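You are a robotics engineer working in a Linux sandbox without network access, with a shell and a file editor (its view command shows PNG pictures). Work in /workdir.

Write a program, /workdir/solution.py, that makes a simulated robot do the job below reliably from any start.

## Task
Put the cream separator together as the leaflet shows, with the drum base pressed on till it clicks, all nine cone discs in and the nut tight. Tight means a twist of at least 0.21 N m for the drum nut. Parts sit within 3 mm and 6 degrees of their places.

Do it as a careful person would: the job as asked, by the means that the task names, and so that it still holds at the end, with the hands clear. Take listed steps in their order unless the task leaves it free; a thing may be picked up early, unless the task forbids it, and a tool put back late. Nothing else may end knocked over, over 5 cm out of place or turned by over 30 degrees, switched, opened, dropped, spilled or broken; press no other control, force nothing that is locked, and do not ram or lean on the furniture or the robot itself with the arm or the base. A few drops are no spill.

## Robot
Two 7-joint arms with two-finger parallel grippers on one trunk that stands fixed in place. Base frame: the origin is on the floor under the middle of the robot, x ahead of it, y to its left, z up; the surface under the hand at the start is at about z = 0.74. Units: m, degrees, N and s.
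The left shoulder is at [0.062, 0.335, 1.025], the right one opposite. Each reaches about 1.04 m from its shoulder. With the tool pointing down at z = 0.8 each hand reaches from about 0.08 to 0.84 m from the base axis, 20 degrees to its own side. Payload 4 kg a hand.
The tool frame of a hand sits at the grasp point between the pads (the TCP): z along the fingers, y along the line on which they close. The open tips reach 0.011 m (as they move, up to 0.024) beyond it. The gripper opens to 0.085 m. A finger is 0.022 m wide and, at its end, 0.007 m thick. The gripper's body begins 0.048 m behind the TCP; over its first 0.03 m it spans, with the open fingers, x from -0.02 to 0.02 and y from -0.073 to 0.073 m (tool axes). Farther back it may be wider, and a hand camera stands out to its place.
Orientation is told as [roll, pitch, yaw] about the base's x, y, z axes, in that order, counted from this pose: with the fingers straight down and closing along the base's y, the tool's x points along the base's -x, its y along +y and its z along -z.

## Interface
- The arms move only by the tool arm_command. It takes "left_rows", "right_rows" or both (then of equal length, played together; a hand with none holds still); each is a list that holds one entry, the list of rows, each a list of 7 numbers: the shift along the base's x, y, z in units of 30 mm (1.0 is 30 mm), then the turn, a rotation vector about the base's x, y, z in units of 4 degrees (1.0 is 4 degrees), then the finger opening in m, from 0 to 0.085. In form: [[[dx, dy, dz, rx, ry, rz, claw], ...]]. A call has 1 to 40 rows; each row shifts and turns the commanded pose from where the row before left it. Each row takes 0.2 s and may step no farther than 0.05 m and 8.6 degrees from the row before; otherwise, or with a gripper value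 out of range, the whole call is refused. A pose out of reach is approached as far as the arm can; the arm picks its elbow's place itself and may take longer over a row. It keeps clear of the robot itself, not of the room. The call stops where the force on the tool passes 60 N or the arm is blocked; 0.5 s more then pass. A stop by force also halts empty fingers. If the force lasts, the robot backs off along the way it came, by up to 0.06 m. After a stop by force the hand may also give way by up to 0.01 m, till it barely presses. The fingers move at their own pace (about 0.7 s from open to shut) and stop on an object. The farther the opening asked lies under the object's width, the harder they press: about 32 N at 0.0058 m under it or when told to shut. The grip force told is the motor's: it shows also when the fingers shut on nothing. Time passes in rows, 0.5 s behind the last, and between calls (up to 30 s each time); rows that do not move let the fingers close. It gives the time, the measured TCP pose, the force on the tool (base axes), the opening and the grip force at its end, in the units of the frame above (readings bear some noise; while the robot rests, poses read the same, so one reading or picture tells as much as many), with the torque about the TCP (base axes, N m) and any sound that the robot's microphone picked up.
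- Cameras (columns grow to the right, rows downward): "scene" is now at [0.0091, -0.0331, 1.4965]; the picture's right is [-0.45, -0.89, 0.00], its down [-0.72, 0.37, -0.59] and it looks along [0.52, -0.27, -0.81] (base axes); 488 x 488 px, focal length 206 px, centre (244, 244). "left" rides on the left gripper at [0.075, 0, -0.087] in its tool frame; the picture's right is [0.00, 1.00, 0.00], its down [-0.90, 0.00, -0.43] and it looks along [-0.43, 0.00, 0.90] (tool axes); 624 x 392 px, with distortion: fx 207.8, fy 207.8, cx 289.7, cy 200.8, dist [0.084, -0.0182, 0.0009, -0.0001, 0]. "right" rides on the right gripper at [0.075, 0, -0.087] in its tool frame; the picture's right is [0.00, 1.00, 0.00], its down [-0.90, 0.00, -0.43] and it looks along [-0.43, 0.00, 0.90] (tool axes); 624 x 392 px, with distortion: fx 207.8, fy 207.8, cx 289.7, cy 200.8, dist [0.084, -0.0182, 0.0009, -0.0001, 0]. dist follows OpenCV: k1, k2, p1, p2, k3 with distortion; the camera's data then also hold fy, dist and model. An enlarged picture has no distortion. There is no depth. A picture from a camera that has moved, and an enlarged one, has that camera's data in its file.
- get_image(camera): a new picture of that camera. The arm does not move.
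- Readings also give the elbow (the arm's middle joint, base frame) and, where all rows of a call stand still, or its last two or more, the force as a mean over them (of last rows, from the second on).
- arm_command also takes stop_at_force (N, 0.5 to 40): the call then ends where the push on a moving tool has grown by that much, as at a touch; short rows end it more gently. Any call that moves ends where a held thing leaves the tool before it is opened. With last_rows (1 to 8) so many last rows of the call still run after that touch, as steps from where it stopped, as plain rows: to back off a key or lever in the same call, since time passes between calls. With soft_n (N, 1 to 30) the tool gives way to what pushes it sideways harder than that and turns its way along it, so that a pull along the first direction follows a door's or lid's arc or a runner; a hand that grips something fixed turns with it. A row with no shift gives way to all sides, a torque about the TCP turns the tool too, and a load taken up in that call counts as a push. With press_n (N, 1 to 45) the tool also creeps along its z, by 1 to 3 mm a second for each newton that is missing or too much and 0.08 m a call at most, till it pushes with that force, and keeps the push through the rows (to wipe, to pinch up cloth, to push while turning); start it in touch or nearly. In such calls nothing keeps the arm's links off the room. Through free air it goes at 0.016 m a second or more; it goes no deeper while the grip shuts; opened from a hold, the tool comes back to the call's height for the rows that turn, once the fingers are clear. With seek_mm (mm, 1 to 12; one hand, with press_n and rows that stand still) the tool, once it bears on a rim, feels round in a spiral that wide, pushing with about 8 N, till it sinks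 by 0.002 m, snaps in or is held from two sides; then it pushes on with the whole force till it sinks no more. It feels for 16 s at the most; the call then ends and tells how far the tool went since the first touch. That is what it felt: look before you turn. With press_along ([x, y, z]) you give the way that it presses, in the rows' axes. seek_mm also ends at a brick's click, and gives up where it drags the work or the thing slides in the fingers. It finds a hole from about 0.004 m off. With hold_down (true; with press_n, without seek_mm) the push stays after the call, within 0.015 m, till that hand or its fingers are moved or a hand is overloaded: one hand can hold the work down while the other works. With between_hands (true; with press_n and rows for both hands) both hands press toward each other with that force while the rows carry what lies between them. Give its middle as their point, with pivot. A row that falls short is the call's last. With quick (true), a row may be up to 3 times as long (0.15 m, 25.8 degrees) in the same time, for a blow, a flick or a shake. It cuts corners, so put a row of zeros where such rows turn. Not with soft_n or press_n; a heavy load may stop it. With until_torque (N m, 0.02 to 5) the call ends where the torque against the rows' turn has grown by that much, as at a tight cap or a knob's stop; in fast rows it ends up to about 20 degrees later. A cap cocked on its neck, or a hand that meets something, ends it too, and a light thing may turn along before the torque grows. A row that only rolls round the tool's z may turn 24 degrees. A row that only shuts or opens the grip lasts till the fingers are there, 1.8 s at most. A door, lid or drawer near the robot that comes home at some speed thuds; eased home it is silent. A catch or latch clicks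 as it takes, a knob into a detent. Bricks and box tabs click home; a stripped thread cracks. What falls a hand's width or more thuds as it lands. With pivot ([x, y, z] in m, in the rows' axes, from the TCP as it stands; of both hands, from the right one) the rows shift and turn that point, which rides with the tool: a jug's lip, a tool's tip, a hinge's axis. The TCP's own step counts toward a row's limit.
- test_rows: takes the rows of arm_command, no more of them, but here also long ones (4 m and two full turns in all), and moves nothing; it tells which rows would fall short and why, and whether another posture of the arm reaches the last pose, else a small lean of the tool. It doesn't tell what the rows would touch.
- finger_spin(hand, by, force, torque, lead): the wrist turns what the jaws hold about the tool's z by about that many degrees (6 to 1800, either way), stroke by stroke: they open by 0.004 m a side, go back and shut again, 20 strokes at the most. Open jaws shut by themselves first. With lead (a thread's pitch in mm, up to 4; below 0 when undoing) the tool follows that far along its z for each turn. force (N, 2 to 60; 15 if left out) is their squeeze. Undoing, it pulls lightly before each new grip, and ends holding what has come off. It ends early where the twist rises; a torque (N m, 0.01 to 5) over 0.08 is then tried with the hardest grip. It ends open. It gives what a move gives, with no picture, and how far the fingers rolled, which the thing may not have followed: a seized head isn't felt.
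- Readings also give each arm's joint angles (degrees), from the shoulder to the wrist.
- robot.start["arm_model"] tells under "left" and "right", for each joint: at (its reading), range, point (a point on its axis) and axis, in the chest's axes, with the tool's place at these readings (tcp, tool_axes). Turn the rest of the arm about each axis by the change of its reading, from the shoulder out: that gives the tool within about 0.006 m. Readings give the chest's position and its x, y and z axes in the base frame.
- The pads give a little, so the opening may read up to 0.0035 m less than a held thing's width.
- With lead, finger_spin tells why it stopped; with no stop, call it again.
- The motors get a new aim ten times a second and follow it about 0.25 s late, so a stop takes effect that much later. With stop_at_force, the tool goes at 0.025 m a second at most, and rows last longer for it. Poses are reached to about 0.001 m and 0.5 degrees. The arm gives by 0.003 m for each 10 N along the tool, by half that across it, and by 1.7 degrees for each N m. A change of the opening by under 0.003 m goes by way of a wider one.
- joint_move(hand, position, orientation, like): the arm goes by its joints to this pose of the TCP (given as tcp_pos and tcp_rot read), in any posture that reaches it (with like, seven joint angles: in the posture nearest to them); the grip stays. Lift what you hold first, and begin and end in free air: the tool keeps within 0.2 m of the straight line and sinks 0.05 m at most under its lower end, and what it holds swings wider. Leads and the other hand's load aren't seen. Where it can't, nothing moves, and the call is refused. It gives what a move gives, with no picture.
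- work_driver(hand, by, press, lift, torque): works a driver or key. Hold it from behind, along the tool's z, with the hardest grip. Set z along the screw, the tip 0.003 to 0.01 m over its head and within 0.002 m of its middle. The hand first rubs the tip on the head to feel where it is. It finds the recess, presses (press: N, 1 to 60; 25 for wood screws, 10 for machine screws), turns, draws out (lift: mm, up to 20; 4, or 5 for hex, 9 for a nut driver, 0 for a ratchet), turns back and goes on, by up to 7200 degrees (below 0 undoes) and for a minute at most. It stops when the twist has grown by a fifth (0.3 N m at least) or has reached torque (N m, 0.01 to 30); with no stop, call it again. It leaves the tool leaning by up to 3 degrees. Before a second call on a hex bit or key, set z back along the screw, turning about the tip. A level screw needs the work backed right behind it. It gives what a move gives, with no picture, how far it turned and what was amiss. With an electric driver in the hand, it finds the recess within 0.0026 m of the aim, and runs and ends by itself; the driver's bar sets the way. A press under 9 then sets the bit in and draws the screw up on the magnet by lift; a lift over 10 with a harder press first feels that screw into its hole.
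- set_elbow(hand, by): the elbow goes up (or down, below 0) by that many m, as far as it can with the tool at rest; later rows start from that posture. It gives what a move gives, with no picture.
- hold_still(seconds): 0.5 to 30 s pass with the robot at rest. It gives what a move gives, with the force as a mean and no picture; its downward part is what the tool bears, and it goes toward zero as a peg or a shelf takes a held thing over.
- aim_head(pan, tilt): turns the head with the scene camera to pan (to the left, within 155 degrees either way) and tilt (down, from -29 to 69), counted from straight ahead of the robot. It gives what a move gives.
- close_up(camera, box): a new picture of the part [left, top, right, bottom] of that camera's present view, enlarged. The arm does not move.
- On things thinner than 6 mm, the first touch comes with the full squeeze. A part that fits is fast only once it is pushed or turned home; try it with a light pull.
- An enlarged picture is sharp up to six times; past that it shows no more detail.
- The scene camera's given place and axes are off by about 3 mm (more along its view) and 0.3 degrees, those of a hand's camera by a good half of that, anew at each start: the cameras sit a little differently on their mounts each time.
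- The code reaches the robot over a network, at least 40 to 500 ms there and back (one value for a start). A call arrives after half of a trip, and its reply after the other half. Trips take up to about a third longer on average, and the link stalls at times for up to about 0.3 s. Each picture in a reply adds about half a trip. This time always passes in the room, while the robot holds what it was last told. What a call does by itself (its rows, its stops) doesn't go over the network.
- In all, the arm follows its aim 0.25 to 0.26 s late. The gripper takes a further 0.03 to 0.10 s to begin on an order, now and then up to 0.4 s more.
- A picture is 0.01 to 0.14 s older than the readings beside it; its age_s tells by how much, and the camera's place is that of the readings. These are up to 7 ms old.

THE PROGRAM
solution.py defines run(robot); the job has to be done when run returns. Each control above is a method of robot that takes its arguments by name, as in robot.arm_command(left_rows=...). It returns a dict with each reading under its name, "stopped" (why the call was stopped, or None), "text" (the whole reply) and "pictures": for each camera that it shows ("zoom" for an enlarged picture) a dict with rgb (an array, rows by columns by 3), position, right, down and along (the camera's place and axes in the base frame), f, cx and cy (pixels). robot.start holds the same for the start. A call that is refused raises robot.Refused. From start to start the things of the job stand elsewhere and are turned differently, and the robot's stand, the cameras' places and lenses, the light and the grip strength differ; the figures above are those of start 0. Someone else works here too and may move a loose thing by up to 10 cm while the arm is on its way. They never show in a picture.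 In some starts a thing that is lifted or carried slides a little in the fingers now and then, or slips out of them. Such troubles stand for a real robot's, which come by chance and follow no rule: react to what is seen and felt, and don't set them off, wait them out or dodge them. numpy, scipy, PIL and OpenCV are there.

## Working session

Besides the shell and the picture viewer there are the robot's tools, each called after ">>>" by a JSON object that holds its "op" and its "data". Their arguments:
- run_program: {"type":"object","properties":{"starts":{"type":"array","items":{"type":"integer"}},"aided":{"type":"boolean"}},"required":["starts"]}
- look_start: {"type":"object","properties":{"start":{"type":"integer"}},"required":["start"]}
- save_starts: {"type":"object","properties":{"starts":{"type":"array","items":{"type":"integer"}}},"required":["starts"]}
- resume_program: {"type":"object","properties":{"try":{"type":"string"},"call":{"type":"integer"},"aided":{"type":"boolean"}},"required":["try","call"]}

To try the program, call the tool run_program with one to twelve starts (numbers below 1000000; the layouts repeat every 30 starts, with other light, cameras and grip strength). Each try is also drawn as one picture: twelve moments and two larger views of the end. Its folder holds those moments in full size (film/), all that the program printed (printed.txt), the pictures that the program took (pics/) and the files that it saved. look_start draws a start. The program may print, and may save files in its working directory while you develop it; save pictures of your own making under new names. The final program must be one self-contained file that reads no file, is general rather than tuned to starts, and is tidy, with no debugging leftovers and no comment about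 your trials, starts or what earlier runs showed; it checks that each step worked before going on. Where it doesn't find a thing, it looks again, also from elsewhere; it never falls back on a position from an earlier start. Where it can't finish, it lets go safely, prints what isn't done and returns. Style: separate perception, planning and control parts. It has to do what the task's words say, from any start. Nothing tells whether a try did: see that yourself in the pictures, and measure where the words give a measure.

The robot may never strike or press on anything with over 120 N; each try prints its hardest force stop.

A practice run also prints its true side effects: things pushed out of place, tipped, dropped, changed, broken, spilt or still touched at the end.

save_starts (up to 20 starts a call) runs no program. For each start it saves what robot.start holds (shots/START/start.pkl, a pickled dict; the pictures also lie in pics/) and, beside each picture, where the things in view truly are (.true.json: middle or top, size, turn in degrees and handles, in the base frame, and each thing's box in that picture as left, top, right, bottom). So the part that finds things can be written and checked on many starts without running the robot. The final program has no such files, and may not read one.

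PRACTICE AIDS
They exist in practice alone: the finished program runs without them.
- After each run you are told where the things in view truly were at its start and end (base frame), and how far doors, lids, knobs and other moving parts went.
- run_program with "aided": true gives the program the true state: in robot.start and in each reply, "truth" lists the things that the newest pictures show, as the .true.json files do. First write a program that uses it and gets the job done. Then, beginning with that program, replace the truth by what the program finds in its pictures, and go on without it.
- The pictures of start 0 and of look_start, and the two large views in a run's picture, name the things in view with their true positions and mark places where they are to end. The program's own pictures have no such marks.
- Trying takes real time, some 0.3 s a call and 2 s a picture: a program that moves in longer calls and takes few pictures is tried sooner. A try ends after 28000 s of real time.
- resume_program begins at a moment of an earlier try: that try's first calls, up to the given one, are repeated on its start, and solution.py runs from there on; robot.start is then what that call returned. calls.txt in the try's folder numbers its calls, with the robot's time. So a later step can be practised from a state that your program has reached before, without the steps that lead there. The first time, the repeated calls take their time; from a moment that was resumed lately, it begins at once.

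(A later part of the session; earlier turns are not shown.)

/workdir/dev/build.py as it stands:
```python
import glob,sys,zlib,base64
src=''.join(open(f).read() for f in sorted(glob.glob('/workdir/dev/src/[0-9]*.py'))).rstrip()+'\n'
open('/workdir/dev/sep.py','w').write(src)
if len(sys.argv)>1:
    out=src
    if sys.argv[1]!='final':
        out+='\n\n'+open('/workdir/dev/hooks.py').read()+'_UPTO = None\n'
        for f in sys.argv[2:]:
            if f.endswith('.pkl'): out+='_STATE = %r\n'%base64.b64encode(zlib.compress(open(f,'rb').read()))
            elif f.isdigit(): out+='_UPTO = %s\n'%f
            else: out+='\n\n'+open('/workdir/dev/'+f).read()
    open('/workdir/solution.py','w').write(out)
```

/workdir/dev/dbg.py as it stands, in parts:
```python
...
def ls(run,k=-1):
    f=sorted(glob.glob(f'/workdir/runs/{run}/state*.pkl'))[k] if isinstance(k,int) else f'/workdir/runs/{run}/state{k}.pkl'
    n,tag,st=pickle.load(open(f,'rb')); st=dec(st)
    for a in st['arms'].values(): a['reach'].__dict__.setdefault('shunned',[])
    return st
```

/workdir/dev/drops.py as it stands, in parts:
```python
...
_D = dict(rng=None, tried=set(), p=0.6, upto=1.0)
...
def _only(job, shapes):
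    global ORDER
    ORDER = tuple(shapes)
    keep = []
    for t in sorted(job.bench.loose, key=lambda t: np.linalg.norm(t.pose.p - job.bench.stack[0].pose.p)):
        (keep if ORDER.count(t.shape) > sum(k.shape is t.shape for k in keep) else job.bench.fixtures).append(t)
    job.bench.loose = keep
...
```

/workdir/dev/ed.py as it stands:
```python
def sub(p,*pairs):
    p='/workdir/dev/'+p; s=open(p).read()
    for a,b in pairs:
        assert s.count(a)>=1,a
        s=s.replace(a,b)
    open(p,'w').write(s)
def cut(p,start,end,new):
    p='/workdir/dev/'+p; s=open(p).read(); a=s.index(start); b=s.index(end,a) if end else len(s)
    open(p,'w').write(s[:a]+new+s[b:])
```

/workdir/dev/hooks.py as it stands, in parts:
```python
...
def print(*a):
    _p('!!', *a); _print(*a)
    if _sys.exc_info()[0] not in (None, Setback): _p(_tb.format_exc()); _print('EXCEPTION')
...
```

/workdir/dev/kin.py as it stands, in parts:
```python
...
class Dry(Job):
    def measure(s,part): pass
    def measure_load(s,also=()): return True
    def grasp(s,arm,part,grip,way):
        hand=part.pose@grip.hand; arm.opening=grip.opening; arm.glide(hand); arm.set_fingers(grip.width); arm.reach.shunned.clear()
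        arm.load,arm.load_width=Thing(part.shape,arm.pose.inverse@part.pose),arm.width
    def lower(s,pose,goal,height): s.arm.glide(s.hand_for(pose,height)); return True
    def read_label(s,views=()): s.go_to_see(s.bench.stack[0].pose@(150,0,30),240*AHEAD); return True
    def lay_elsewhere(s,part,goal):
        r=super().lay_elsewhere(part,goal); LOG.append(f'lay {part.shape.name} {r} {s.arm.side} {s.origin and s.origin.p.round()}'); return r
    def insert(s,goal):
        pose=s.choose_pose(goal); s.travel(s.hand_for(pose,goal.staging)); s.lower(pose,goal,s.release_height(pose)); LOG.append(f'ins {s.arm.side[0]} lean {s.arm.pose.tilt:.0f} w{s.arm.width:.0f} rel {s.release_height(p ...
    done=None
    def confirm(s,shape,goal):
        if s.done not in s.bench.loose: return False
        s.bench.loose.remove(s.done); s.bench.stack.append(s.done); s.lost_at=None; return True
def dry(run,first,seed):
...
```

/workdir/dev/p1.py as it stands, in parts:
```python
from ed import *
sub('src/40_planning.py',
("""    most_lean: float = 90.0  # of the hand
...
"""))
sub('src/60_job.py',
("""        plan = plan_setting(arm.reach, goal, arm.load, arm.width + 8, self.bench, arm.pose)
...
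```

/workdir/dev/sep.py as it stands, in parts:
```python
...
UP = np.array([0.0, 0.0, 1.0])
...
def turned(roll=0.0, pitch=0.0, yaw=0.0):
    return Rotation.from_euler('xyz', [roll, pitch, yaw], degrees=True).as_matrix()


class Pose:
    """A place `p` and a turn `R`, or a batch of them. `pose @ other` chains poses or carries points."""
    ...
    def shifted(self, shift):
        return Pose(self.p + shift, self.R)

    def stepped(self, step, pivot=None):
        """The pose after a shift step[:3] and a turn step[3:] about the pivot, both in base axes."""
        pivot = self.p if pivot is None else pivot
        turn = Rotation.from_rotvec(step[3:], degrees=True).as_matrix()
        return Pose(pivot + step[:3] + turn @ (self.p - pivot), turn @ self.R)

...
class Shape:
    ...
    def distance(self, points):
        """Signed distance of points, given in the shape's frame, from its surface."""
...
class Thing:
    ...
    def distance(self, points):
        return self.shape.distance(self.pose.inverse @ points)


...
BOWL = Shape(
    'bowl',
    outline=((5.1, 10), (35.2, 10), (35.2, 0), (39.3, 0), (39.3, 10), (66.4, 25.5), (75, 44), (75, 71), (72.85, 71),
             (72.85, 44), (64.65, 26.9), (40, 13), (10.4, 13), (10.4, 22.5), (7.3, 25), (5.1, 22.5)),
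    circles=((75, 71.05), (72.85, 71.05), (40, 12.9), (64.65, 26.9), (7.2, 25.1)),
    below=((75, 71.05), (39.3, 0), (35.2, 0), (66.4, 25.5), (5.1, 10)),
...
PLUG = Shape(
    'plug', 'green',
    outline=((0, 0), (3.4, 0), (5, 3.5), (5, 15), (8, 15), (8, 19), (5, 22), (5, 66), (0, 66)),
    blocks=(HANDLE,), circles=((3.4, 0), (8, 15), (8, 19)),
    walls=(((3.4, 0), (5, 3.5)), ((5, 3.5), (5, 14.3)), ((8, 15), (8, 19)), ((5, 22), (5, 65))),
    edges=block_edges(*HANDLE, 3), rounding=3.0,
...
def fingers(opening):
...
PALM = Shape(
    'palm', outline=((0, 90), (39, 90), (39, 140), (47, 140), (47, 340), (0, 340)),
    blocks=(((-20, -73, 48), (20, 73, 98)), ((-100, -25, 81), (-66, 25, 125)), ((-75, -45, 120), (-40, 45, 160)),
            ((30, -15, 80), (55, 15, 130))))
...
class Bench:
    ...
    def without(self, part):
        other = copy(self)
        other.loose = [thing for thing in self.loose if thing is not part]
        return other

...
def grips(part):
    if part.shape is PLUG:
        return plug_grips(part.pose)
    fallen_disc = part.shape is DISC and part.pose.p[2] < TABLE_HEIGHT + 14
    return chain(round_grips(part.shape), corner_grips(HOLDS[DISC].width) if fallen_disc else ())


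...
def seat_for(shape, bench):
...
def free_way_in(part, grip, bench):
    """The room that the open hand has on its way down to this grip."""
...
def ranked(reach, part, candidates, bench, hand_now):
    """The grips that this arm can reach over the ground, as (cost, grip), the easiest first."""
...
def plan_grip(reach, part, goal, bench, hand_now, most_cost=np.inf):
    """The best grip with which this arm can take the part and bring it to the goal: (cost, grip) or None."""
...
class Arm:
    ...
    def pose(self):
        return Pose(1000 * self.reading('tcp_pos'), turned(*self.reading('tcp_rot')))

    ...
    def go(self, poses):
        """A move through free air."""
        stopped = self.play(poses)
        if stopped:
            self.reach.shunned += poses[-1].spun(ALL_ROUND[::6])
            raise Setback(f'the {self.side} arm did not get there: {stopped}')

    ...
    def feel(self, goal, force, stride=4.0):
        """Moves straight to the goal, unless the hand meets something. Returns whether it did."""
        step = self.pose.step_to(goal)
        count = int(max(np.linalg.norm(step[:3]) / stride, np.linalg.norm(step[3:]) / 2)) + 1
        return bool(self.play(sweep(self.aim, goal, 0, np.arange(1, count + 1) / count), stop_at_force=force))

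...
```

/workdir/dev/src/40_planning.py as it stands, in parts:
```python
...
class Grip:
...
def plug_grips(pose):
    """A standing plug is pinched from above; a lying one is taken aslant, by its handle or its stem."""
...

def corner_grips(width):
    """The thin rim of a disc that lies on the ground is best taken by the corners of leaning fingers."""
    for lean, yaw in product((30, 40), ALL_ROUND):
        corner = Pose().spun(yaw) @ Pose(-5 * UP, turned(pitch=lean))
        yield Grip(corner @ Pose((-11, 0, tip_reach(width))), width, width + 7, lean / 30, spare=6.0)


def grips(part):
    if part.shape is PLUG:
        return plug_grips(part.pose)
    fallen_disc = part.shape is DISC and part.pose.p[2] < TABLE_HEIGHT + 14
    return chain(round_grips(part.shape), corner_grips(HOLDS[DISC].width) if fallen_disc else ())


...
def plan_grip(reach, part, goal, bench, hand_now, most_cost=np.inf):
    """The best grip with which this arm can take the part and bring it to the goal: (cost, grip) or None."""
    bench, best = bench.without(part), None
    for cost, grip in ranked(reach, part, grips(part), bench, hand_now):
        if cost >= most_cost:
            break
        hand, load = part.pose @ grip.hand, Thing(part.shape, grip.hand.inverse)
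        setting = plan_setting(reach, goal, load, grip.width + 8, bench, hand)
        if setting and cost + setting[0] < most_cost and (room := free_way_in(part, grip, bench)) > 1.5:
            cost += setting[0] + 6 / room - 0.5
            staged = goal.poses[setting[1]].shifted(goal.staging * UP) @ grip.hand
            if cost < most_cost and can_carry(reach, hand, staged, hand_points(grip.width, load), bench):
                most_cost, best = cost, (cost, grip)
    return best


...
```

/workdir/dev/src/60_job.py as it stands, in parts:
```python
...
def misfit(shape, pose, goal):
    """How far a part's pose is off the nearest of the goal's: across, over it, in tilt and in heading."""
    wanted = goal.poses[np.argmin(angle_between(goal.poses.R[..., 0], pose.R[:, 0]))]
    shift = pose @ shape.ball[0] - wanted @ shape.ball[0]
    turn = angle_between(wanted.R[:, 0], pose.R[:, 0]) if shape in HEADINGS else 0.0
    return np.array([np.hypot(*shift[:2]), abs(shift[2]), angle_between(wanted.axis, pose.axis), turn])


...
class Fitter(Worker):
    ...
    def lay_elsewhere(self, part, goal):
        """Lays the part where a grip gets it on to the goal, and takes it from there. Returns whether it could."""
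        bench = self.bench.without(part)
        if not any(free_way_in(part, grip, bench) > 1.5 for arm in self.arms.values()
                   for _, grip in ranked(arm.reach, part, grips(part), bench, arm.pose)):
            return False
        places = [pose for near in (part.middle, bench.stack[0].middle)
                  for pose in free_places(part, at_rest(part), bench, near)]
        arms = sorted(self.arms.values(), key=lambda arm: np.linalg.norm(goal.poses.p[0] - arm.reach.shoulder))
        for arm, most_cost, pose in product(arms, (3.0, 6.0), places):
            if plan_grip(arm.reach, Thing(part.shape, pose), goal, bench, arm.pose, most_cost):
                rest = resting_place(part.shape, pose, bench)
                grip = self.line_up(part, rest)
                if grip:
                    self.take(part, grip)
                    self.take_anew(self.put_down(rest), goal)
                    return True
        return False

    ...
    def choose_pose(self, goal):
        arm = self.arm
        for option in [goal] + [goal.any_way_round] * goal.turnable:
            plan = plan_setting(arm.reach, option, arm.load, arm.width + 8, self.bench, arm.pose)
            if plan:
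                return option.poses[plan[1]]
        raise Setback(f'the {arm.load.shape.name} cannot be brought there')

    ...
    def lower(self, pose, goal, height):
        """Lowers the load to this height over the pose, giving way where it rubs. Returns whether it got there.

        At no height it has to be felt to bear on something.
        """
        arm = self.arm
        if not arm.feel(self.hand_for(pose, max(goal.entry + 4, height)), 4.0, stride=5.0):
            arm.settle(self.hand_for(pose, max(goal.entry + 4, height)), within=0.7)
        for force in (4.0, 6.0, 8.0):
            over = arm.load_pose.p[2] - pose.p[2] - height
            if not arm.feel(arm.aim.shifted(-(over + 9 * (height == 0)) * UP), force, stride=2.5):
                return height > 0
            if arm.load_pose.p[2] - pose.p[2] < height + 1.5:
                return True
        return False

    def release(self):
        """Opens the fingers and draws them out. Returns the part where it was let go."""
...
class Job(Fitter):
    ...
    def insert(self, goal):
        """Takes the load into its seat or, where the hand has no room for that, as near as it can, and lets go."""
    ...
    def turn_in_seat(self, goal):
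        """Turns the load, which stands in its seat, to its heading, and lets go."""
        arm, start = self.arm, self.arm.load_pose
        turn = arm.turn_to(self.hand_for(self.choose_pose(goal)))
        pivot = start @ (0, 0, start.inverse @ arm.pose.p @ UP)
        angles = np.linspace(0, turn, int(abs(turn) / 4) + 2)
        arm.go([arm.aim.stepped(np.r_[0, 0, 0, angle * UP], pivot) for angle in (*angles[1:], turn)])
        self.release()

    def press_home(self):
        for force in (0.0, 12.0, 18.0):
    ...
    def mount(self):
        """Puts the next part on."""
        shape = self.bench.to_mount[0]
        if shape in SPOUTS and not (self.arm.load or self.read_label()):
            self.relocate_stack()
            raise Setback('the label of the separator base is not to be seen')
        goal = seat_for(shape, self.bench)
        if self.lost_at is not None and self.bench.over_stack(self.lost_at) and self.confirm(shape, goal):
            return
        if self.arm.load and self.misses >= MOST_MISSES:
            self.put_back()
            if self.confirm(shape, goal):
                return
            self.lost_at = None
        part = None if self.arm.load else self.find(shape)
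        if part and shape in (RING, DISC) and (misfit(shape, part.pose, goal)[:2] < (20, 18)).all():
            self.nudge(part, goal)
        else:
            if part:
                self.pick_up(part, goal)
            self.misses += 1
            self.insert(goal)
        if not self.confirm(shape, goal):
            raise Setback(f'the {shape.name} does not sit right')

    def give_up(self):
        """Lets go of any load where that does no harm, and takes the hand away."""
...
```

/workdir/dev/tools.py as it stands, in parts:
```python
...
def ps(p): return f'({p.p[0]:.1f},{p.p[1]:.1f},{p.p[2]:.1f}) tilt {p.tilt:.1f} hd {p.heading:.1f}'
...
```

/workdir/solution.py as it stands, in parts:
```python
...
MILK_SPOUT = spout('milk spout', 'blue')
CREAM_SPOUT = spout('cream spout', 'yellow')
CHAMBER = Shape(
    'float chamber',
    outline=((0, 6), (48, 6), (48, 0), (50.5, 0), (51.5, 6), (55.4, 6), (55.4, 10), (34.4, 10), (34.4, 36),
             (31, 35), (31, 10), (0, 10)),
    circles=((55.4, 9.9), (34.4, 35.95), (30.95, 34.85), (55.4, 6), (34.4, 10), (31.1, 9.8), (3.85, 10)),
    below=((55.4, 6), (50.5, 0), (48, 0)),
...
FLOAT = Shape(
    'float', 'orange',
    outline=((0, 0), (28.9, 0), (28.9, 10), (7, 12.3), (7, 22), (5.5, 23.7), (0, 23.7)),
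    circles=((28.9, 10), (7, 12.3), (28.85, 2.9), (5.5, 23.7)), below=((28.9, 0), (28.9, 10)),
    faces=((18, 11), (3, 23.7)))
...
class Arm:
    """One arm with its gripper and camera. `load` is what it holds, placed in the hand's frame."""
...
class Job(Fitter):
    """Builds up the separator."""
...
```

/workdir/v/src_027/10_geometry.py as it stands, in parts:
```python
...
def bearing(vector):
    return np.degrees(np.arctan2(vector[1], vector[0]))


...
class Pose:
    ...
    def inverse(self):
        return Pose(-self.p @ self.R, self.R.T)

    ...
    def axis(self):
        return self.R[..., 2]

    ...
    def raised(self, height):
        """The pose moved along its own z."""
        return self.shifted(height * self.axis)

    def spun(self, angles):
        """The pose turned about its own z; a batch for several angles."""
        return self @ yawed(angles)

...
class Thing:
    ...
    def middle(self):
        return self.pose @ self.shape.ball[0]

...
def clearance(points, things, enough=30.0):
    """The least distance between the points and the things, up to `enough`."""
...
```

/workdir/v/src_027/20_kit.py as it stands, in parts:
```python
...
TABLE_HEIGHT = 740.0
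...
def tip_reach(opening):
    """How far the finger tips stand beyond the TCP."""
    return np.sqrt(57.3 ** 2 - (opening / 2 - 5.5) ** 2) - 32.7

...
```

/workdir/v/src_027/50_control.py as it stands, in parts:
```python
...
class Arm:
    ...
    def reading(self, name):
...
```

```bash
cd /workdir/dev; cat > p2.py <<'EOF'
from ed import *
sub('src/60_job.py',
("""        arm.go([arm.aim.stepped(np.r_[0, 0, 0, angle * UP], pivot) for angle in (*angles[1:], turn)])
        self.release()
""","""        arm.go([arm.aim.stepped(np.r_[0, 0, 0, angle * UP], pivot) for angle in (*angles[1:], turn)])
        arm.feel(arm.aim.shifted(-6 * UP), 3.0, stride=1.5)
        self.release()
"""),
("""            self.misses += 1
            self.insert(goal)
""","""            self.misses += 1
            if part and goal.turnable and (misfit(shape, self.origin, goal)[:3] < (4, 6, 6)).all():
                self.turn_in_seat(goal)
            else:
                self.insert(goal)
"""),
("""        for force in (4.0, 6.0, 8.0):
            over =""","""        doubt = 4.5 if arm.load.shape is PLUG else 1.5  # of the load's height
        for force in (4.0, 6.0, 8.0):
            over ="""),
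("< height + 1.5:","< height + doubt:"))
EOF
python3 p2.py; python3 build.py; cat > t31.py <<'EOF'
"""Synthetic plugs lying in the bowl: is there a way to get them?"""
from dbg import *
import sep, time
from scipy.optimize import minimize
st=ls('027_start120','0357'); b=st['bench']; A=st['arms']; bowl=b.stack[-1]
b.loose=[]
skin=PLUG.skin(2.0)
def settle(rng):
    p=Pose((*rng.uniform(-25,25,2),45),turned(pitch=90+rng.uniform(-10,10),yaw=rng.uniform(0,360))@turned(yaw=rng.uniform(-30,30)))
    p=p.shifted(-p.R@(0,0,41))
    com=np.array([0,0,58.])
    def e(x):
        q=p.stepped(x,p@com); d=BOWL_T.distance(q@skin)
        return (q@com)[2]+20*(np.minimum(d,0)**2).sum()
    x=minimize(e,np.zeros(6),method='Powell',options=dict(maxiter=3)).x
    return p.stepped(x,p@com)
BOWL_T=Thing(BOWL,Pose())
if __name__=='__main__':
    rng=np.random.default_rng(1); out=[]
    for i in range(14):
        q=settle(rng); out.append((q.p,q.R)); print(i,ps(q),(q@(0,0,41)).round(),flush=True)
    pickle.dump(out,open('/workdir/v/plugs.pkl','wb'))
EOF
time python3 t31.py
```

```text
scipy/optimize/_optimize.py:3057: RuntimeWarning: overflow encountered in scalar multiply
  if (w - xc) * (xb - w) > 0.0:
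scipy/optimize/_optimize.py:3077: RuntimeWarning: overflow encountered in scalar multiply
  elif (w - wlim)*(xc - w) > 0.0:
scipy/optimize/_optimize.py:3073: RuntimeWarning: overflow encountered in scalar multiply
  elif (w - wlim)*(wlim - xc) >= 0.0:
scipy/optimize/_optimize.py:3049: RuntimeWarning: overflow encountered in scalar divide
  w = xb - ((xb - xc) * tmp2 - (xb - xa) * tmp1) / denom
scipy/optimize/_optimize.py:3049: RuntimeWarning: overflow encountered in scalar multiply
  w = xb - ((xb - xc) * tmp2 - (xb - xa) * tmp1) / denom
scipy/optimize/_optimize.py:3042: RuntimeWarning: overflow encountered in scalar multiply
  tmp1 = (xb - xa) * (fb - fc)
scipy/optimize/_optimize.py:3043: RuntimeWarning: overflow encountered in scalar multiply
  tmp2 = (xb - xc) * (fb - fa)
scipy/optimize/_optimize.py:3044: RuntimeWarning: invalid value encountered in scalar subtract
  val = tmp2 - tmp1
Traceback (most recent call last):
  File "/workdir/dev/t31.py", line 21, in <module>
    q=settle(rng); out.append((q.p,q.R)); print(i,ps(q),(q@(0,0,41)).round(),flush=True)
  File "/workdir/dev/t31.py", line 15, in settle
    x=minimize(e,np.zeros(6),method='Powell',options=dict(maxiter=3)).x
      ~~~~~~~~^^^^^^^^^^^^^^^^^^^^^^^^^^^^^^^^^^^^^^^^^^^^^^^^^^^^^^^
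RuntimeError: No valid bracket was found before the iteration limit was reached. Consider trying different initial points or increasing `maxiter`.

real	0m1.045s
user	0m0.896s
sys	0m0.143s
```

```bash
cd /workdir/dev; cat > t31.py <<'EOF'
"""Synthetic plugs lying in the bowl."""
from dbg import *
skin=PLUG.skin(3.0); BOWL_T=Thing(BOWL,Pose()); com=np.array([0,0,56.])
def settle(rng):
    while True:
        p=Pose((*rng.uniform(-30,30,2),45),turned(pitch=90+rng.uniform(-10,10),yaw=rng.uniform(0,360))@turned(yaw=rng.uniform(-30,30)))
        p=p.shifted(-p.R@(0,0,41))
        if BOWL_T.distance(p@skin).min()>0: break
    for k in range(2500):
        s=rng.choice([1.,.3]); q=p.stepped(rng.normal(size=6)*s*(.7,.7,.7,1.5,1.5,.7),p@com)
        if (q@com)[2]<(p@com)[2]+0.003 and BOWL_T.distance(q@skin).min()>0: p=q
    return p
if __name__=='__main__':
    rng=np.random.default_rng(1); out=[]
    for i in range(14):
        q=settle(rng); out.append((q.p,q.R)); print(i,ps(q),(q@(0,0,41)).round(),q.R[2].round(2)*10,flush=True)
    pickle.dump(out,open('/workdir/v/plugs.pkl','wb'))
EOF
time python3 t31.py
cat > t32.py <<'EOF'
from dbg import *
import sep, time, warnings; warnings.simplefilter('ignore')
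st=ls('027_start120','0357'); b=st['bench']; A=st['arms']; bowl=b.stack[-1]
for i,(p,R) in enumerate(pickle.load(open('/workdir/v/plugs.pkl','rb'))):
    part=Thing(PLUG,bowl.pose@Pose(p,R)); b.loose=[part]; goal=seat_for(PLUG,b); t=time.time(); out=[]
    e=b.without(part)
    for s in ('right','left'):
        r=A[s]['reach']; G=ranked(r,part,grips(part),e,A[s]['aim']); rooms=[free_way_in(part,g,e) for _,g in G]
        out.append(f"{s} n{len(G)} ok{sum(x>1.5 for x in rooms)} max{max(rooms,default=0):.1f} direct {bool(plan_grip(r,part,goal.any_way_round,b,A[s]['aim']))}")
    print(i,out,f'{time.time()-t:.0f}s',flush=True)
EOF
python3 t32.py
```

```text
0 (-42.5,32.2,24.3) tilt 91.8 hd 85.6 [-3. 23. 23.] [-9.8  2.1 -0.3]
1 (-17.8,-40.1,20.4) tilt 87.8 hd 166.3 [-16.   1.  22.] [-9.8  1.8  0.4]
2 (-47.9,-5.4,21.2) tilt 90.1 hd -103.6 [ -8. -15.  21.] [-9.8 -1.8 -0. ]
3 (15.9,-35.4,30.9) tilt 94.8 hd -104.4 [-11.  -5.  28.] [-9.9  1.2 -0.8]
4 (35.4,33.0,21.3) tilt 90.2 hd 112.3 [-2. 16. 21.] [-9.9 -1.7 -0. ]
5 (39.6,-23.6,20.9) tilt 89.5 hd 41.0 [14.  8. 21.] [-9.8 -2.   0.1]
6 (-12.4,-42.6,20.9) tilt 88.9 hd 179.0 [-16.  -2.  22.] [-9.8  1.9  0.2]
7 (53.3,7.6,24.6) tilt 93.4 hd 47.1 [13. 14. 22.] [-9.9 -0.9 -0.6]
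8 (28.8,52.2,28.1) tilt 92.8 hd -37.3 [ 0. 23. 26.] [-9.3  3.7 -0.5]
9 (-20.2,43.9,21.3) tilt 89.8 hd 45.2 [ 9. 15. 21.] [-9.8  1.9  0. ]
10 (30.3,46.8,25.7) tilt 94.3 hd 45.1 [19.  8. 23.] [-10.    0.4  -0.8]
11 (-36.7,30.6,20.7) tilt 86.3 hd 10.1 [-15.  -4.  23.] [-9.8  1.7  0.6]
12 (-32.6,13.7,32.7) tilt 95.5 hd -168.9 [ -0. -11.  29.] [-9.9 -1.1 -1. ]
13 (-54.1,31.0,29.2) tilt 89.8 hd 44.7 [-20.   9.  29.] [-10.    0.2   0. ]
0 ['right n14 ok0 max-0.2 direct False', 'left n8 ok0 max-1.0 direct False'] 1s
1 ['right n20 ok0 max1.0 direct False', 'left n2 ok0 max-2.5 direct False'] 0s
2 ['right n7 ok0 max-0.8 direct False', 'left n4 ok0 max-1.0 direct False'] 0s
3 ['right n12 ok2 max3.1 direct False', 'left n0 ok0 max0.0 direct False'] 0s
4 ['right n8 ok0 max-0.2 direct False', 'left n0 ok0 max0.0 direct False'] 0s
5 ['right n12 ok0 max-0.8 direct False', 'left n0 ok0 max0.0 direct False'] 0s
6 ['right n20 ok0 max0.0 direct False', 'left n2 ok0 max-2.8 direct False'] 0s
7 ['right n7 ok0 max0.6 direct False', 'left n0 ok0 max0.0 direct False'] 0s
8 ['right n8 ok0 max-1.0 direct False', 'left n0 ok0 max0.0 direct False'] 0s
9 ['right n20 ok0 max-0.5 direct False', 'left n3 ok0 max-0.5 direct False'] 1s
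10 ['right n20 ok0 max-0.5 direct False', 'left n10 ok0 max-1.0 direct False'] 1s
11 ['right n20 ok0 max-1.0 direct False', 'left n3 ok0 max-1.0 direct False'] 1s
12 ['right n19 ok2 max2.9 direct False', 'left n12 ok0 max-1.0 direct False'] 1s
13 ['right n20 ok12 max10.1 direct True', 'left n10 ok2 max2.0 direct True'] 2s
real	0m2.325s
user	0m2.398s
sys	0m0.068s
```

```bash
cd /workdir/dev; cat > p3.py <<'EOF'
from ed import *
sub('src/40_planning.py',
("""def corner_grips(width):""","""def stem_grips(pose):
    \"\"\"A plug that lies in the bowl is taken by the very finger tips, wherever there is room along its stem.\"\"\"
    for slant, place, roll, flip in product((60, 75, 90, 105), (28, 40, 52), (-20, 0, 20), (0, 180)):
        tips = Pose((6 * abs(np.cos(np.radians(slant))) - 3.5, 0, place), turned(pitch=slant))
        hand = Pose().spun(bearing(pose.R[2]) + roll) @ tips.raised(tip_reach(10)).spun(flip)
        yield Grip(hand, 10.0, 18.0, 2 + (pose @ hand).tilt / 30 + abs(roll) / 20)


def corner_grips(width):"""),
("""        return plug_grips(part.pose)
""","""        in_bowl = part.pose.tilt > 30 and part.middle[2] > TABLE_HEIGHT + 100
        return chain(plug_grips(part.pose), stem_grips(part.pose) if in_bowl else ())
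"""))
EOF
python3 p3.py; python3 build.py; python3 t32.py
```

```text
0 ['right n71 ok0 max0.2 direct False', 'left n24 ok0 max0.0 direct False'] 2s
1 ['right n92 ok0 max1.0 direct False', 'left n8 ok0 max0.0 direct False'] 2s
2 ['right n64 ok0 max0.0 direct False', 'left n24 ok0 max0.0 direct False'] 1s
3 ['right n71 ok2 max3.1 direct False', 'left n0 ok0 max0.0 direct False'] 1s
4 ['right n62 ok0 max0.0 direct False', 'left n12 ok0 max0.0 direct False'] 1s
5 ['right n75 ok0 max0.0 direct False', 'left n4 ok0 max0.0 direct False'] 1s
6 ['right n92 ok0 max0.0 direct False', 'left n8 ok0 max0.0 direct False'] 2s
7 ['right n44 ok0 max0.6 direct False', 'left n6 ok0 max0.0 direct False'] 1s
8 ['right n68 ok4 max7.0 direct True', 'left n16 ok0 max0.0 direct False'] 2s
9 ['right n89 ok0 max0.0 direct False', 'left n21 ok0 max0.0 direct False'] 2s
10 ['right n92 ok2 max1.9 direct True', 'left n32 ok2 max1.9 direct False'] 4s
11 ['right n92 ok0 max0.0 direct False', 'left n12 ok0 max0.0 direct False'] 2s
12 ['right n86 ok10 max4.0 direct True', 'left n36 ok2 max1.6 direct False'] 4s
13 ['right n78 ok29 max10.5 direct True', 'left n28 ok10 max10.5 direct True'] 4s
```

```bash
cd /workdir/dev; cat > t33.py <<'EOF'
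from dbg import *
import sep, time, warnings; warnings.simplefilter('ignore')
st=ls('027_start120','0357'); b=st['bench']; A=st['arms']; bowl=b.stack[-1]
for i,(p,R) in enumerate(pickle.load(open('/workdir/v/plugs.pkl','rb'))[:6]):
    part=Thing(PLUG,bowl.pose@Pose(p,R)); b.loose=[]; rows=[]
    for g in stem_grips(part.pose):
        hand=part.pose@g.hand; tips=hand@fingers(18).skin(4.0); palm=hand@PALM.skin(14.)
        low=tips[(hand.inverse@tips)[:,2]<10]
        rows.append((round(clearance(tips,[bowl],12),1),round(clearance(low,[bowl],12),1),round(clearance(palm,[bowl],12),1),round(clearance(tips,[part],3),1),round(hand.tilt),(bowl.pose.inverse@tips)[bowl.distance(tips).argmin()].round()))
    rows.sort(key=lambda r:-min(r[0],r[2])); print(i); [print('  ',*r) for r in rows[:8:2]]
EOF
python3 t33.py; sed -n '/^def clearance/,/^$/p' src/10_geometry.py
```

```text
0
   0.8 0.8 12 1.0 2 [-8.  8. 20.]
   0.2 0.2 3.5 2.2 32 [-6.  7. 24.]
   0.2 0.2 12 1.0 17 [-7.  8. 22.]
   0.5 0.5 0.0 1.0 20 [-8.  7. 22.]
1
   -1.0 -0.5 5.8 -2.3 28 [-56.  49.  59.]
   -1.0 0.0 4.9 -0.6 24 [-63.  38.  47.]
   -1.2 -1.2 0.5 -3.3 34 [-29.  22.  12.]
   -1.5 -1.5 1.2 3 26 [-7. -4. 22.]
2
   -1.0 -0.8 5.0 1.0 25 [-35. -65.  65.]
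   -1.2 -1.2 -0.8 -3.3 36 [ 10. -29.  11.]
   -1.2 -1.2 2.4 -0.6 25 [ 10. -33.  11.]
   -1.2 -1.2 2.0 3 25 [-22. -25.  11.]
3
   2.5 2.5 12 1.0 10 [ 7. -1. 27.]
   2.3 2.3 12 0.4 20 [-5.  6. 27.]
   1.0 1.0 5.3 2.2 35 [ 3.  3. 22.]
   0.8 4.0 2.0 1.0 28 [-66. -29.  61.]
4
   -1.0 -0.8 4.9 1.0 25 [-11.  73.  65.]
   -1.2 -1.2 -0.5 -3.1 36 [-25.  17.  11.]
   -1.2 -1.2 2.0 -0.6 25 [-27.  20.  11.]
   -1.2 -1.2 1.8 3 25 [ 3. 33. 11.]
5
   -1.0 -1.0 3.8 1.0 25 [37.  1. 12.]
   -1.5 -1.5 -1.0 -3.5 35 [ 9. 31. 12.]
   -1.5 -1.5 3.0 -0.7 25 [11. 34. 12.]
   -1.6 -1.6 1.5 3 25 [ 8.  2. 23.]
def clearance(points, things, enough=30.0):
    """The least distance between the points and the things, up to `enough`."""
    least = enough
    for thing in things:
        near = points[np.linalg.norm(points - thing.middle, axis=-1) < thing.radius + least]
        if len(near):
            least = min(least, thing.distance(near).min())
    return least
```

```bash
cd /workdir/dev; cat > p4.py <<'EOF'
from ed import *
cut('src/40_planning.py','def stem_grips','def corner_grips','''def stem_grips(pose):
    """A plug that lies in the bowl is taken by the very finger tips, wherever there is room along its stem."""
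    places = ((14, 16), (18, 16), (22, 16), (32, 10), (42, 10), (52, 10))
    for (place, width), slant, roll, flip in product(places, (60, 75, 90, 105), (-12, 0, 12), (0, 180)):
        tips = Pose((6 * abs(np.cos(np.radians(slant))) - 3, 0, place), turned(pitch=slant))
        hand = Pose().spun(bearing(pose.R[2]) + roll) @ tips.raised(tip_reach(width)).spun(flip)
        yield Grip(hand, width, width + 6, 2 + (pose @ hand).tilt / 30 + abs(roll) / 20)


''')
EOF
python3 p4.py; python3 build.py; python3 t32.py; sed -i 's/fingers(18)/fingers(round(g.opening))/; s/round(hand.tilt),/round(hand.tilt),g.hand.p.round(),/' t33.py; python3 t33.py
```

```text
0 ['right n119 ok18 max3.0 direct True', 'left n28 ok2 max1.8 direct True'] 4s
1 ['right n164 ok4 max3.0 direct True', 'left n14 ok0 max0.0 direct False'] 4s
2 ['right n120 ok8 max3.0 direct True', 'left n40 ok4 max3.0 direct True'] 4s
3 ['right n144 ok38 max5.4 direct True', 'left n0 ok0 max0.0 direct False'] 3s
4 ['right n119 ok10 max3.2 direct True', 'left n0 ok0 max0.0 direct False'] 3s
5 ['right n156 ok6 max3.0 direct True', 'left n11 ok0 max0.2 direct False'] 4s
6 ['right n164 ok4 max3.0 direct True', 'left n18 ok0 max0.2 direct False'] 4s
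7 ['right n86 ok16 max4.8 direct True', 'left n6 ok0 max0.8 direct False'] 3s
8 ['right n144 ok36 max5.8 direct True', 'left n0 ok0 max0.0 direct False'] 3s
9 ['right n164 ok8 max2.9 direct True', 'left n41 ok4 max2.8 direct True'] 4s
10 ['right n164 ok20 max4.9 direct True', 'left n48 ok6 max4.0 direct False'] 8s
11 ['right n164 ok12 max3.8 direct True', 'left n21 ok2 max3.8 direct True'] 4s
12 ['right n163 ok58 max6.5 direct True', 'left n72 ok14 max4.6 direct True'] 7s
13 ['right n160 ok84 max10.8 direct True', 'left n42 ok16 max10.8 direct True'] 5s
0
   3.0 3.0 5.9 3 12 [-22.   0.  22.] [-28.  47.  25.]
   2.8 2.8 8.1 3 21 [-22.   0.  20.] [-22.  10.  16.]
   2.8 2.8 8.8 3 21 [-22.   0.  24.] [-18.  10.  16.]
   2.6 2.6 3.8 3 32 [-21.   4.  34.] [-8. 43. 18.]
1
   3.0 3.0 6.9 3 28 [-21.   4.  26.] [ -6. -17.  16.]
   2.7 2.7 12 3 13 [-22.   4.  20.] [-36. -36.  22.]
   1.0 1.0 3.0 3 12 [-22.  -1.  14.] [ -1. -37.  14.]
   1.0 1.0 3.0 3 12 [-22.  -1.  18.] [  0. -12.  15.]
2
   3.0 3.0 5.6 3 30 [-21.  -4.  30.] [-24. -22.  16.]
   3.0 3.0 12 3 15 [-22.  -4.  24.] [-45. -25.  23.]
   2.3 2.3 5.2 3 30 [-21.  -4.  26.] [-29. -28.  16.]
   1.8 1.8 3.0 3 12 [-22.   1.  18.] [-16.   5.  15.]
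3
   5.4 5.4 12 3 16 [-22.  -2.   8.] [10. -8. 27.]
   4.9 4.9 7.8 3 23 [-21.   7.  20.] [ 8. -9. 27.]
   4.3 4.3 12 3 10 [-22.   3.  16.] [ 5. -7. 29.]
   4.2 5.4 12 3 10 [-22.   3.  12.] [-13. -67.  71.]
4
   3.2 3.2 12 3 15 [-22.  -4.  24.] [21. 46. 23.]
   3.0 3.0 5.7 3 30 [-21.  -4.  30.] [ 6. 32. 16.]
   2.3 2.3 4.7 3 30 [-21.  -4.  26.] [ 6. 40. 16.]
   1.8 1.8 3.0 3 12 [-22.   1.  18.] [16.  6. 15.]
5
   3.0 3.0 12 3 15 [-22.  -4.  24.] [  6. -11.  24.]
   2.7 2.7 5.6 3 30 [-21.  -4.  26.] [39.  6. 16.]
   2.0 2.0 12 3 15 [-22.  -4.  20.] [ 52. -10.  23.]
   1.5 1.5 3.0 3 12 [-22.   0.  18.] [ 13. -17.  15.]
```

```bash
cd /workdir/dev; cat > top.py <<'EOF'
Job.insert = _insert0
def _setup(job):
    _only(job, (MILK_SPOUT, CREAM_SPOUT, CHAMBER, FLOAT, BOWL, PLUG)); _D['zone'] = True
_travel1 = Arm.travel
def _travel_plug(self, goal, obstacles):
    _D['p'] = 0.6 if self.load and self.load.shape is PLUG else 0.0
    return _travel1(self, goal, obstacles)
Arm.travel = _travel_plug
EOF
python3 build.py dev drops.py top.py; python3 -c "import ast;ast.parse(open('/workdir/solution.py').read())"; time python3 kin.py plug 0 2 027_start120 027_start136 027_start131 2>&1 | cut -c1-250
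```

```text
Setback: the plug does not sit right.
Traceback (most recent call last):
  File "/workdir/dev/kin.py", line 81, in <module>
    for seed in range(int(sys.argv[2]),int(sys.argv[2])+int(sys.argv[3])): dry(run,sys.argv[1],seed)
                                                                           ~~~^^^^^^^^^^^^^^^^^^^^^^
  File "/workdir/dev/kin.py", line 75, in dry
    job.persist(job.mount,6)
    ~~~~~~~~~~~^^^^^^^^^^^^^
  File "/workdir/dev/sep.py", line 1811, in persist
    return step()
  File "/workdir/dev/sep.py", line 2488, in mount
    part = None if self.arm.load else self.find(shape)
                                      ~~~~~~~~~^^^^^^^
  File "/workdir/dev/sep.py", line 2047, in find
    part = self.look_for(shape, views, place, 170.0) or self.look_among(shape, place)
           ~~~~~~~~~~~~~^^^^^^^^^^^^^^^^^^^^^^^^^^^^
  File "/workdir/dev/sep.py", line 1915, in look_for
    for view in views:
                ^^^^^
  File "/workdir/dev/sep.py", line 1885, in views_round
    yield self.arm.look(points)
          ~~~~~~~~~~~~~^^^^^^^^
  File "/workdir/dev/sep.py", line 1766, in look
    return self.view([*(middle - half), *(middle + half)])
           ~~~~~~~~~^^^^^^^^^^^^^^^^^^^^^^^^^^^^^^^^^^^^^^
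  File "/workdir/dev/sep.py", line 1751, in view
    view = View(self.link.close_up(self.side, box), self.camera)
                ~~~~~~~~~~~~~~~~~~^^^^^^^^^^^^^^^^
  File "/workdir/dev/sep.py", line 1544, in close_up
    return self.call('close_up', camera=camera, box=[int(edge) for edge in box])['pictures']['zoom']
           ~~~~~~~~~^^^^^^^^^^^^^^^^^^^^^^^^^^^^^^^^^^^^^^^^^^^^^^^^^^^^^^^^^^^^
  File "/workdir/dev/sep.py", line 1531, in call
    reply = getattr(self.robot, control)(**arguments)
            ~~~~~~~^^^^^^^^^^^^^^^^^^^^^
AttributeError: 'Fake' object has no attribute 'close_up'
real	0m6.891s
user	0m7.241s
sys	0m0.066s
```

```bash
cd /workdir/dev; python3 - <<'EOF'
from ed import *
sub('kin.py',("    done=None\n","""    done=None
    def turn_in_seat(s,goal):
        pose=s.choose_pose(goal); super().turn_in_seat(goal); s.done=s.bench.loose[-1]; LOG.append(f'turn {s.arm.side[0]} off {misfit(PLUG,s.done.pose,goal).round(1)} q7 {s.arm.reading("joint angles")[6]:.0f}'); s.done.pose=pose
"""))
EOF
time python3 kin.py plug 0 4 027_start120 027_start136 027_start131 027_start123 027_start138 027_start132 2>&1 | cut -c1-250
```

```text
027_start120 0 6s least 20  ins r lean 60 w34 rel 0.0 | turn r off [0. 6. 0. 0.] q7 -92
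027_start120 1 7s least 14  lay plug True right [ 445. -632.  758.] | ins r lean 75 w34 rel 0.0 | turn r off [0. 6. 0. 0.] q7 -2
027_start120 2 6s least 20  ins r lean 60 w34 rel 0.0 | turn r off [0. 6. 0. 0.] q7 -98
027_start120 3 4s least 20  ins r lean 75 w34 rel 0.0 | turn r off [0. 6. 0. 0.] q7 78
027_start136 0 17s least 20  ins r lean 45 w34 rel 0.0
027_start136 1 6s least 20  lay plug True right [ 623. -602.  757.] | ins r lean 75 w34 rel 0.0 | turn r off [0. 6. 0. 0.] q7 -17
027_start136 2 4s least 20  ins r lean 75 w34 rel 0.0 | turn r off [0. 6. 0. 0.] q7 67
027_start136 3 13s least 20  ins r lean 75 w34 rel 0.0
027_start131 0 17s least 20  ins r lean 45 w34 rel 0.0
Setback: unreachable.
Setback: unreachable.
Setback: unreachable.
Setback: unreachable.
Setback: unreachable.
Setback: unreachable.
027_start131 1 4s least 20  lay plug False right None | plug:R unreachable 6 sing 0 [ 351. -837.  937.]->[ 657. -731. 1032.] | lay plug False right None | plug:R unreachable 6 sing 0 [ 351. -837.  937.]->[ 657. -731. 1032.] | lay plug False right Non
027_start131 2 16s least 20  ins r lean 45 w34 rel 0.0
027_start131 3 26s least 20  ins r lean 45 w34 rel 0.0
027_start123 0 4s least 20  ins r lean 75 w34 rel 0.0 | turn r off [0. 6. 0. 0.] q7 -96
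027_start123 1 12s least 20  ins r lean 60 w34 rel 0.0
027_start123 2 6s least 20  lay plug True right [ 526. -688.  758.] | ins r lean 75 w34 rel 0.0 | turn r off [0. 6. 0. 0.] q7 -102
027_start123 3 6s least 20  lay plug True right [ 526. -688.  758.] | ins r lean 75 w34 rel 0.0 | turn r off [0. 6. 0. 0.] q7 74
027_start138 0 6s least 20  lay plug True right [ 501. -724.  758.] | ins r lean 75 w34 rel 0.0 | turn r off [0. 6. 0. 0.] q7 -95
027_start138 1 6s least 20  lay plug True right [ 501. -724.  758.] | ins r lean 75 w34 rel 0.0 | turn r off [0. 6. 0. 0.] q7 -5
027_start138 2 16s least 20  ins r lean 45 w34 rel 0.0
027_start138 3 16s least 20  ins r lean 45 w34 rel 0.0
027_start132 0 18s least 20  ins r lean 60 w34 rel 0.0
027_start132 1 12s least 20  lay plug True right [ 461. -548.  757.] | ins r lean 75 w34 rel 0.0 | turn r off [0. 6. 0. 0.] q7 73
027_start132 2 8s least 20  ins r lean 60 w34 rel 0.0
027_start132 3 7s least 19  ins r lean 60 w34 rel 0.0
real	4m2.292s
user	4m6.740s
sys	0m0.101s
```

```bash
cd /workdir/dev; cat > t34.py <<'EOF'
from kin import *
import kin
_f=Dry.fetch
def f(s,part,goal):
    print('fetch',part.shape.name,ps(part.pose),part.middle.round(),part.pose.axis.round(2),'stack',s.bench.stack[0].pose.p.round(), [(t.shape.name,t.pose.p.round()) for t in s.bench.fixtures if np.linalg.norm(t.pose.p-part.middle)<260])
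    e=s.bench.without(part)
    for a in s.arms.values():
        G=ranked(a.reach,part,grips(part),e,a.pose); print(a.side,[(round(c,1),round(g.width),round((part.pose@g.hand).tilt),round(free_way_in(part,g,e),1)) for c,g in G])
    return _f(s,part,goal)
Dry.fetch=f
_p=Job.persist
Dry.persist=lambda s,step,n=1:_p(s,step,2)
dry('027_start131','plug',1)
EOF
python3 t34.py
```

```text
fetch plug (670.9,-718.1,749.0) tilt 87.3 hd 166.7 [ 642. -748.  751.] [-0.7 -0.7  0.1] stack [ 569. -285.  740.] [('socket', array([ 563., -716.,  741.]))]
right []
left []
Setback: unreachable.
fetch plug (670.9,-718.1,749.0) tilt 87.3 hd 166.7 [ 642. -748.  751.] [-0.7 -0.7  0.1] stack [ 569. -285.  740.] [('socket', array([ 563., -716.,  741.]))]
right []
left []
Setback: unreachable.
027_start131 1 2s least 20  lay plug False right None | plug:R unreachable 6 sing 0 [ 351. -837.  937.]->[ 657. -731. 1032.] | lay plug False right None | plug:R unreachable 6 sing 0 [ 351. -837.  937.]->[ 657. -731. 1032.] | FAILED unreachable
```

```bash
cd /workdir/dev; cat > p5.py <<'EOF'
from ed import *
cut('src/40_planning.py','def grips(part)','    fallen_disc','''def grips(part, to_lay_down):
    if part.shape is PLUG:
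        return chain(plug_grips(part.pose), stem_grips(part.pose) if to_lay_down and part.pose.tilt > 30 else ())
''')
sub('src/40_planning.py',
("ranked(reach, part, grips(part), bench, hand_now)","ranked(reach, part, grips(part, goal.base is bench.table), bench, hand_now)"),
('''"""A plug that lies in the bowl is taken by the very finger tips, wherever there is room along its stem."""''',
 '''"""A plug that lies awkwardly, as in the bowl, can be moved by the very finger tips, anywhere along its stem."""'''),
("width + 6, 2 + (pose @ hand).tilt / 30 + abs(roll) / 20)","width + 6, 5 + (pose @ hand).tilt / 30 + abs(roll) / 20)"))
sub('src/60_job.py',("ranked(arm.reach, part, grips(part), bench, arm.pose)","ranked(arm.reach, part, grips(part, True), bench, arm.pose)"))
sub('t34.py',("grips(part)","grips(part,True)"))
EOF
python3 p5.py; python3 build.py; python3 t34.py | cut -c1-400; cat > t32.py <<'EOF'
from kin import *
import kin
P=pickle.load(open('/workdir/v/plugs.pkl','rb')); _init=Dry.persist
for run in sys.argv[1:]:
  for i,(p,R) in enumerate(P):
    first=[True]
    def persist(s,step,n=6):
        if first[0]:
            s.bench.loose=[Thing(PLUG,s.bench.stack[-1].pose@Pose(p,R))]; first[0]=False
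        return Job.persist(s,step,2)
    Dry.persist=persist
    if i%2==len(run)%2 or 1: dry(run,'plug',0)
EOF
timeout 550 python3 t32.py 027_start120 | cut -c1-200
```

```text
fetch plug (670.9,-718.1,749.0) tilt 87.3 hd 166.7 [ 642. -748.  751.] [-0.7 -0.7  0.1] stack [ 569. -285.  740.] [('socket', array([ 563., -716.,  741.]))]
right [(np.float64(6.2), 10, 12, 12), (np.float64(6.4), 10, 17, 0.0), (np.float64(6.7), 10, 21, 12), (np.float64(6.9), 10, 30, 12), (np.float64(6.9), 10, 30, 0.0), (np.float64(7.0), 10, 12, 0.0), (np.float64(7.0), 10, 12, 12), (np.float64(7.1), 10, 12, 12), (np.float64(7.2), 10, 17, 0.0), (np.float64(7.4), 10, 27, 12), (np.float64(7.4), 10, 27, 0.0), (np.float64(7.6), 10, 30, 12), (np.float64(7.6)
left []
fetch plug (571.6,-286.0,931.6) tilt 0.0 hd 69.2 [ 572. -286.  973.] [0. 0. 1.] stack [ 569. -285.  740.] []
right [(np.float64(0.5), 10, 0, 12), (np.float64(1.7), 10, 0, 12), (np.float64(2.0), 10, 15, 12), (np.float64(3.5), 10, 30, 12)]
left []
027_start131 1 12s least 20  lay plug True right [ 621. -694.  757.] | ins r lean 75 w34 rel 0.0 | turn r off [0. 6. 0. 0.] q7 -11
027_start120 0 18s least 20  lay plug True right [ 454. -452.  757.] | ins r lean 60 w34 rel 0.0 | turn r off [0. 6. 0. 0.] q7 88
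027_start120 0 11s least 11  lay plug True right [ 466. -459.  758.] | ins r lean 75 w34 rel 0.0 | turn r off [0. 6. 0. 0.] q7 88
027_start120 0 17s least 13  lay plug True right [ 396. -444.  758.] | ins r lean 60 w34 rel 0.0 | turn r off [0. 6. 0. 0.] q7 88
027_start120 0 11s least 20  lay plug True right [ 461. -453.  757.] | ins r lean 60 w34 rel 0.0 | turn r off [0. 6. 0. 0.] q7 88
027_start120 0 15s least 15  lay plug True right [ 394. -445.  757.] | ins r lean 60 w34 rel 0.0 | turn r off [0. 6. 0. 0.] q7 88
027_start120 0 22s least 11  lay plug True right [ 377. -439.  758.] | ins r lean 60 w34 rel 0.0 | turn r off [0. 6. 0. 0.] q7 88
027_start120 0 13s least 13  lay plug True right [ 465. -457.  759.] | ins r lean 75 w34 rel 0.0 | turn r off [0. 6. 0. 0.] q7 88
027_start120 0 15s least 9  lay plug True right [ 408. -444.  757.] | ins r lean 60 w34 rel 0.0 | turn r off [0. 6. 0. 0.] q7 88
027_start120 0 21s least 13  lay plug True right [ 514. -416.  762.] | ins r lean 45 w34 rel 0.0 | turn r off [0. 6. 0. 0.] q7 88
027_start120 0 26s least 16  lay plug True right [ 473. -409.  758.] | ins r lean 75 w34 rel 0.0 | turn r off [0. 6. 0. 0.] q7 88
027_start120 0 20s least 11  lay plug True right [ 372. -438.  757.] | ins r lean 60 w34 rel 0.0 | turn r off [0. 6. 0. 0.] q7 88
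027_start120 0 13s least 14  lay plug True right [ 464. -453.  759.] | ins r lean 75 w34 rel 0.0 | turn r off [0. 6. 0. 0.] q7 88
027_start120 0 12s least 10  lay plug True right [ 358. -118.  757.] | ins r lean 60 w34 rel 0.0 | turn r off [0. 6. 0. 0.] q7 88
027_start120 0 6s least 20  ins l lean 45 w10 rel 0.0
```

```bash
cd /workdir/dev; python3 build.py dev drops.py top.py
```

```text
(no output)
```

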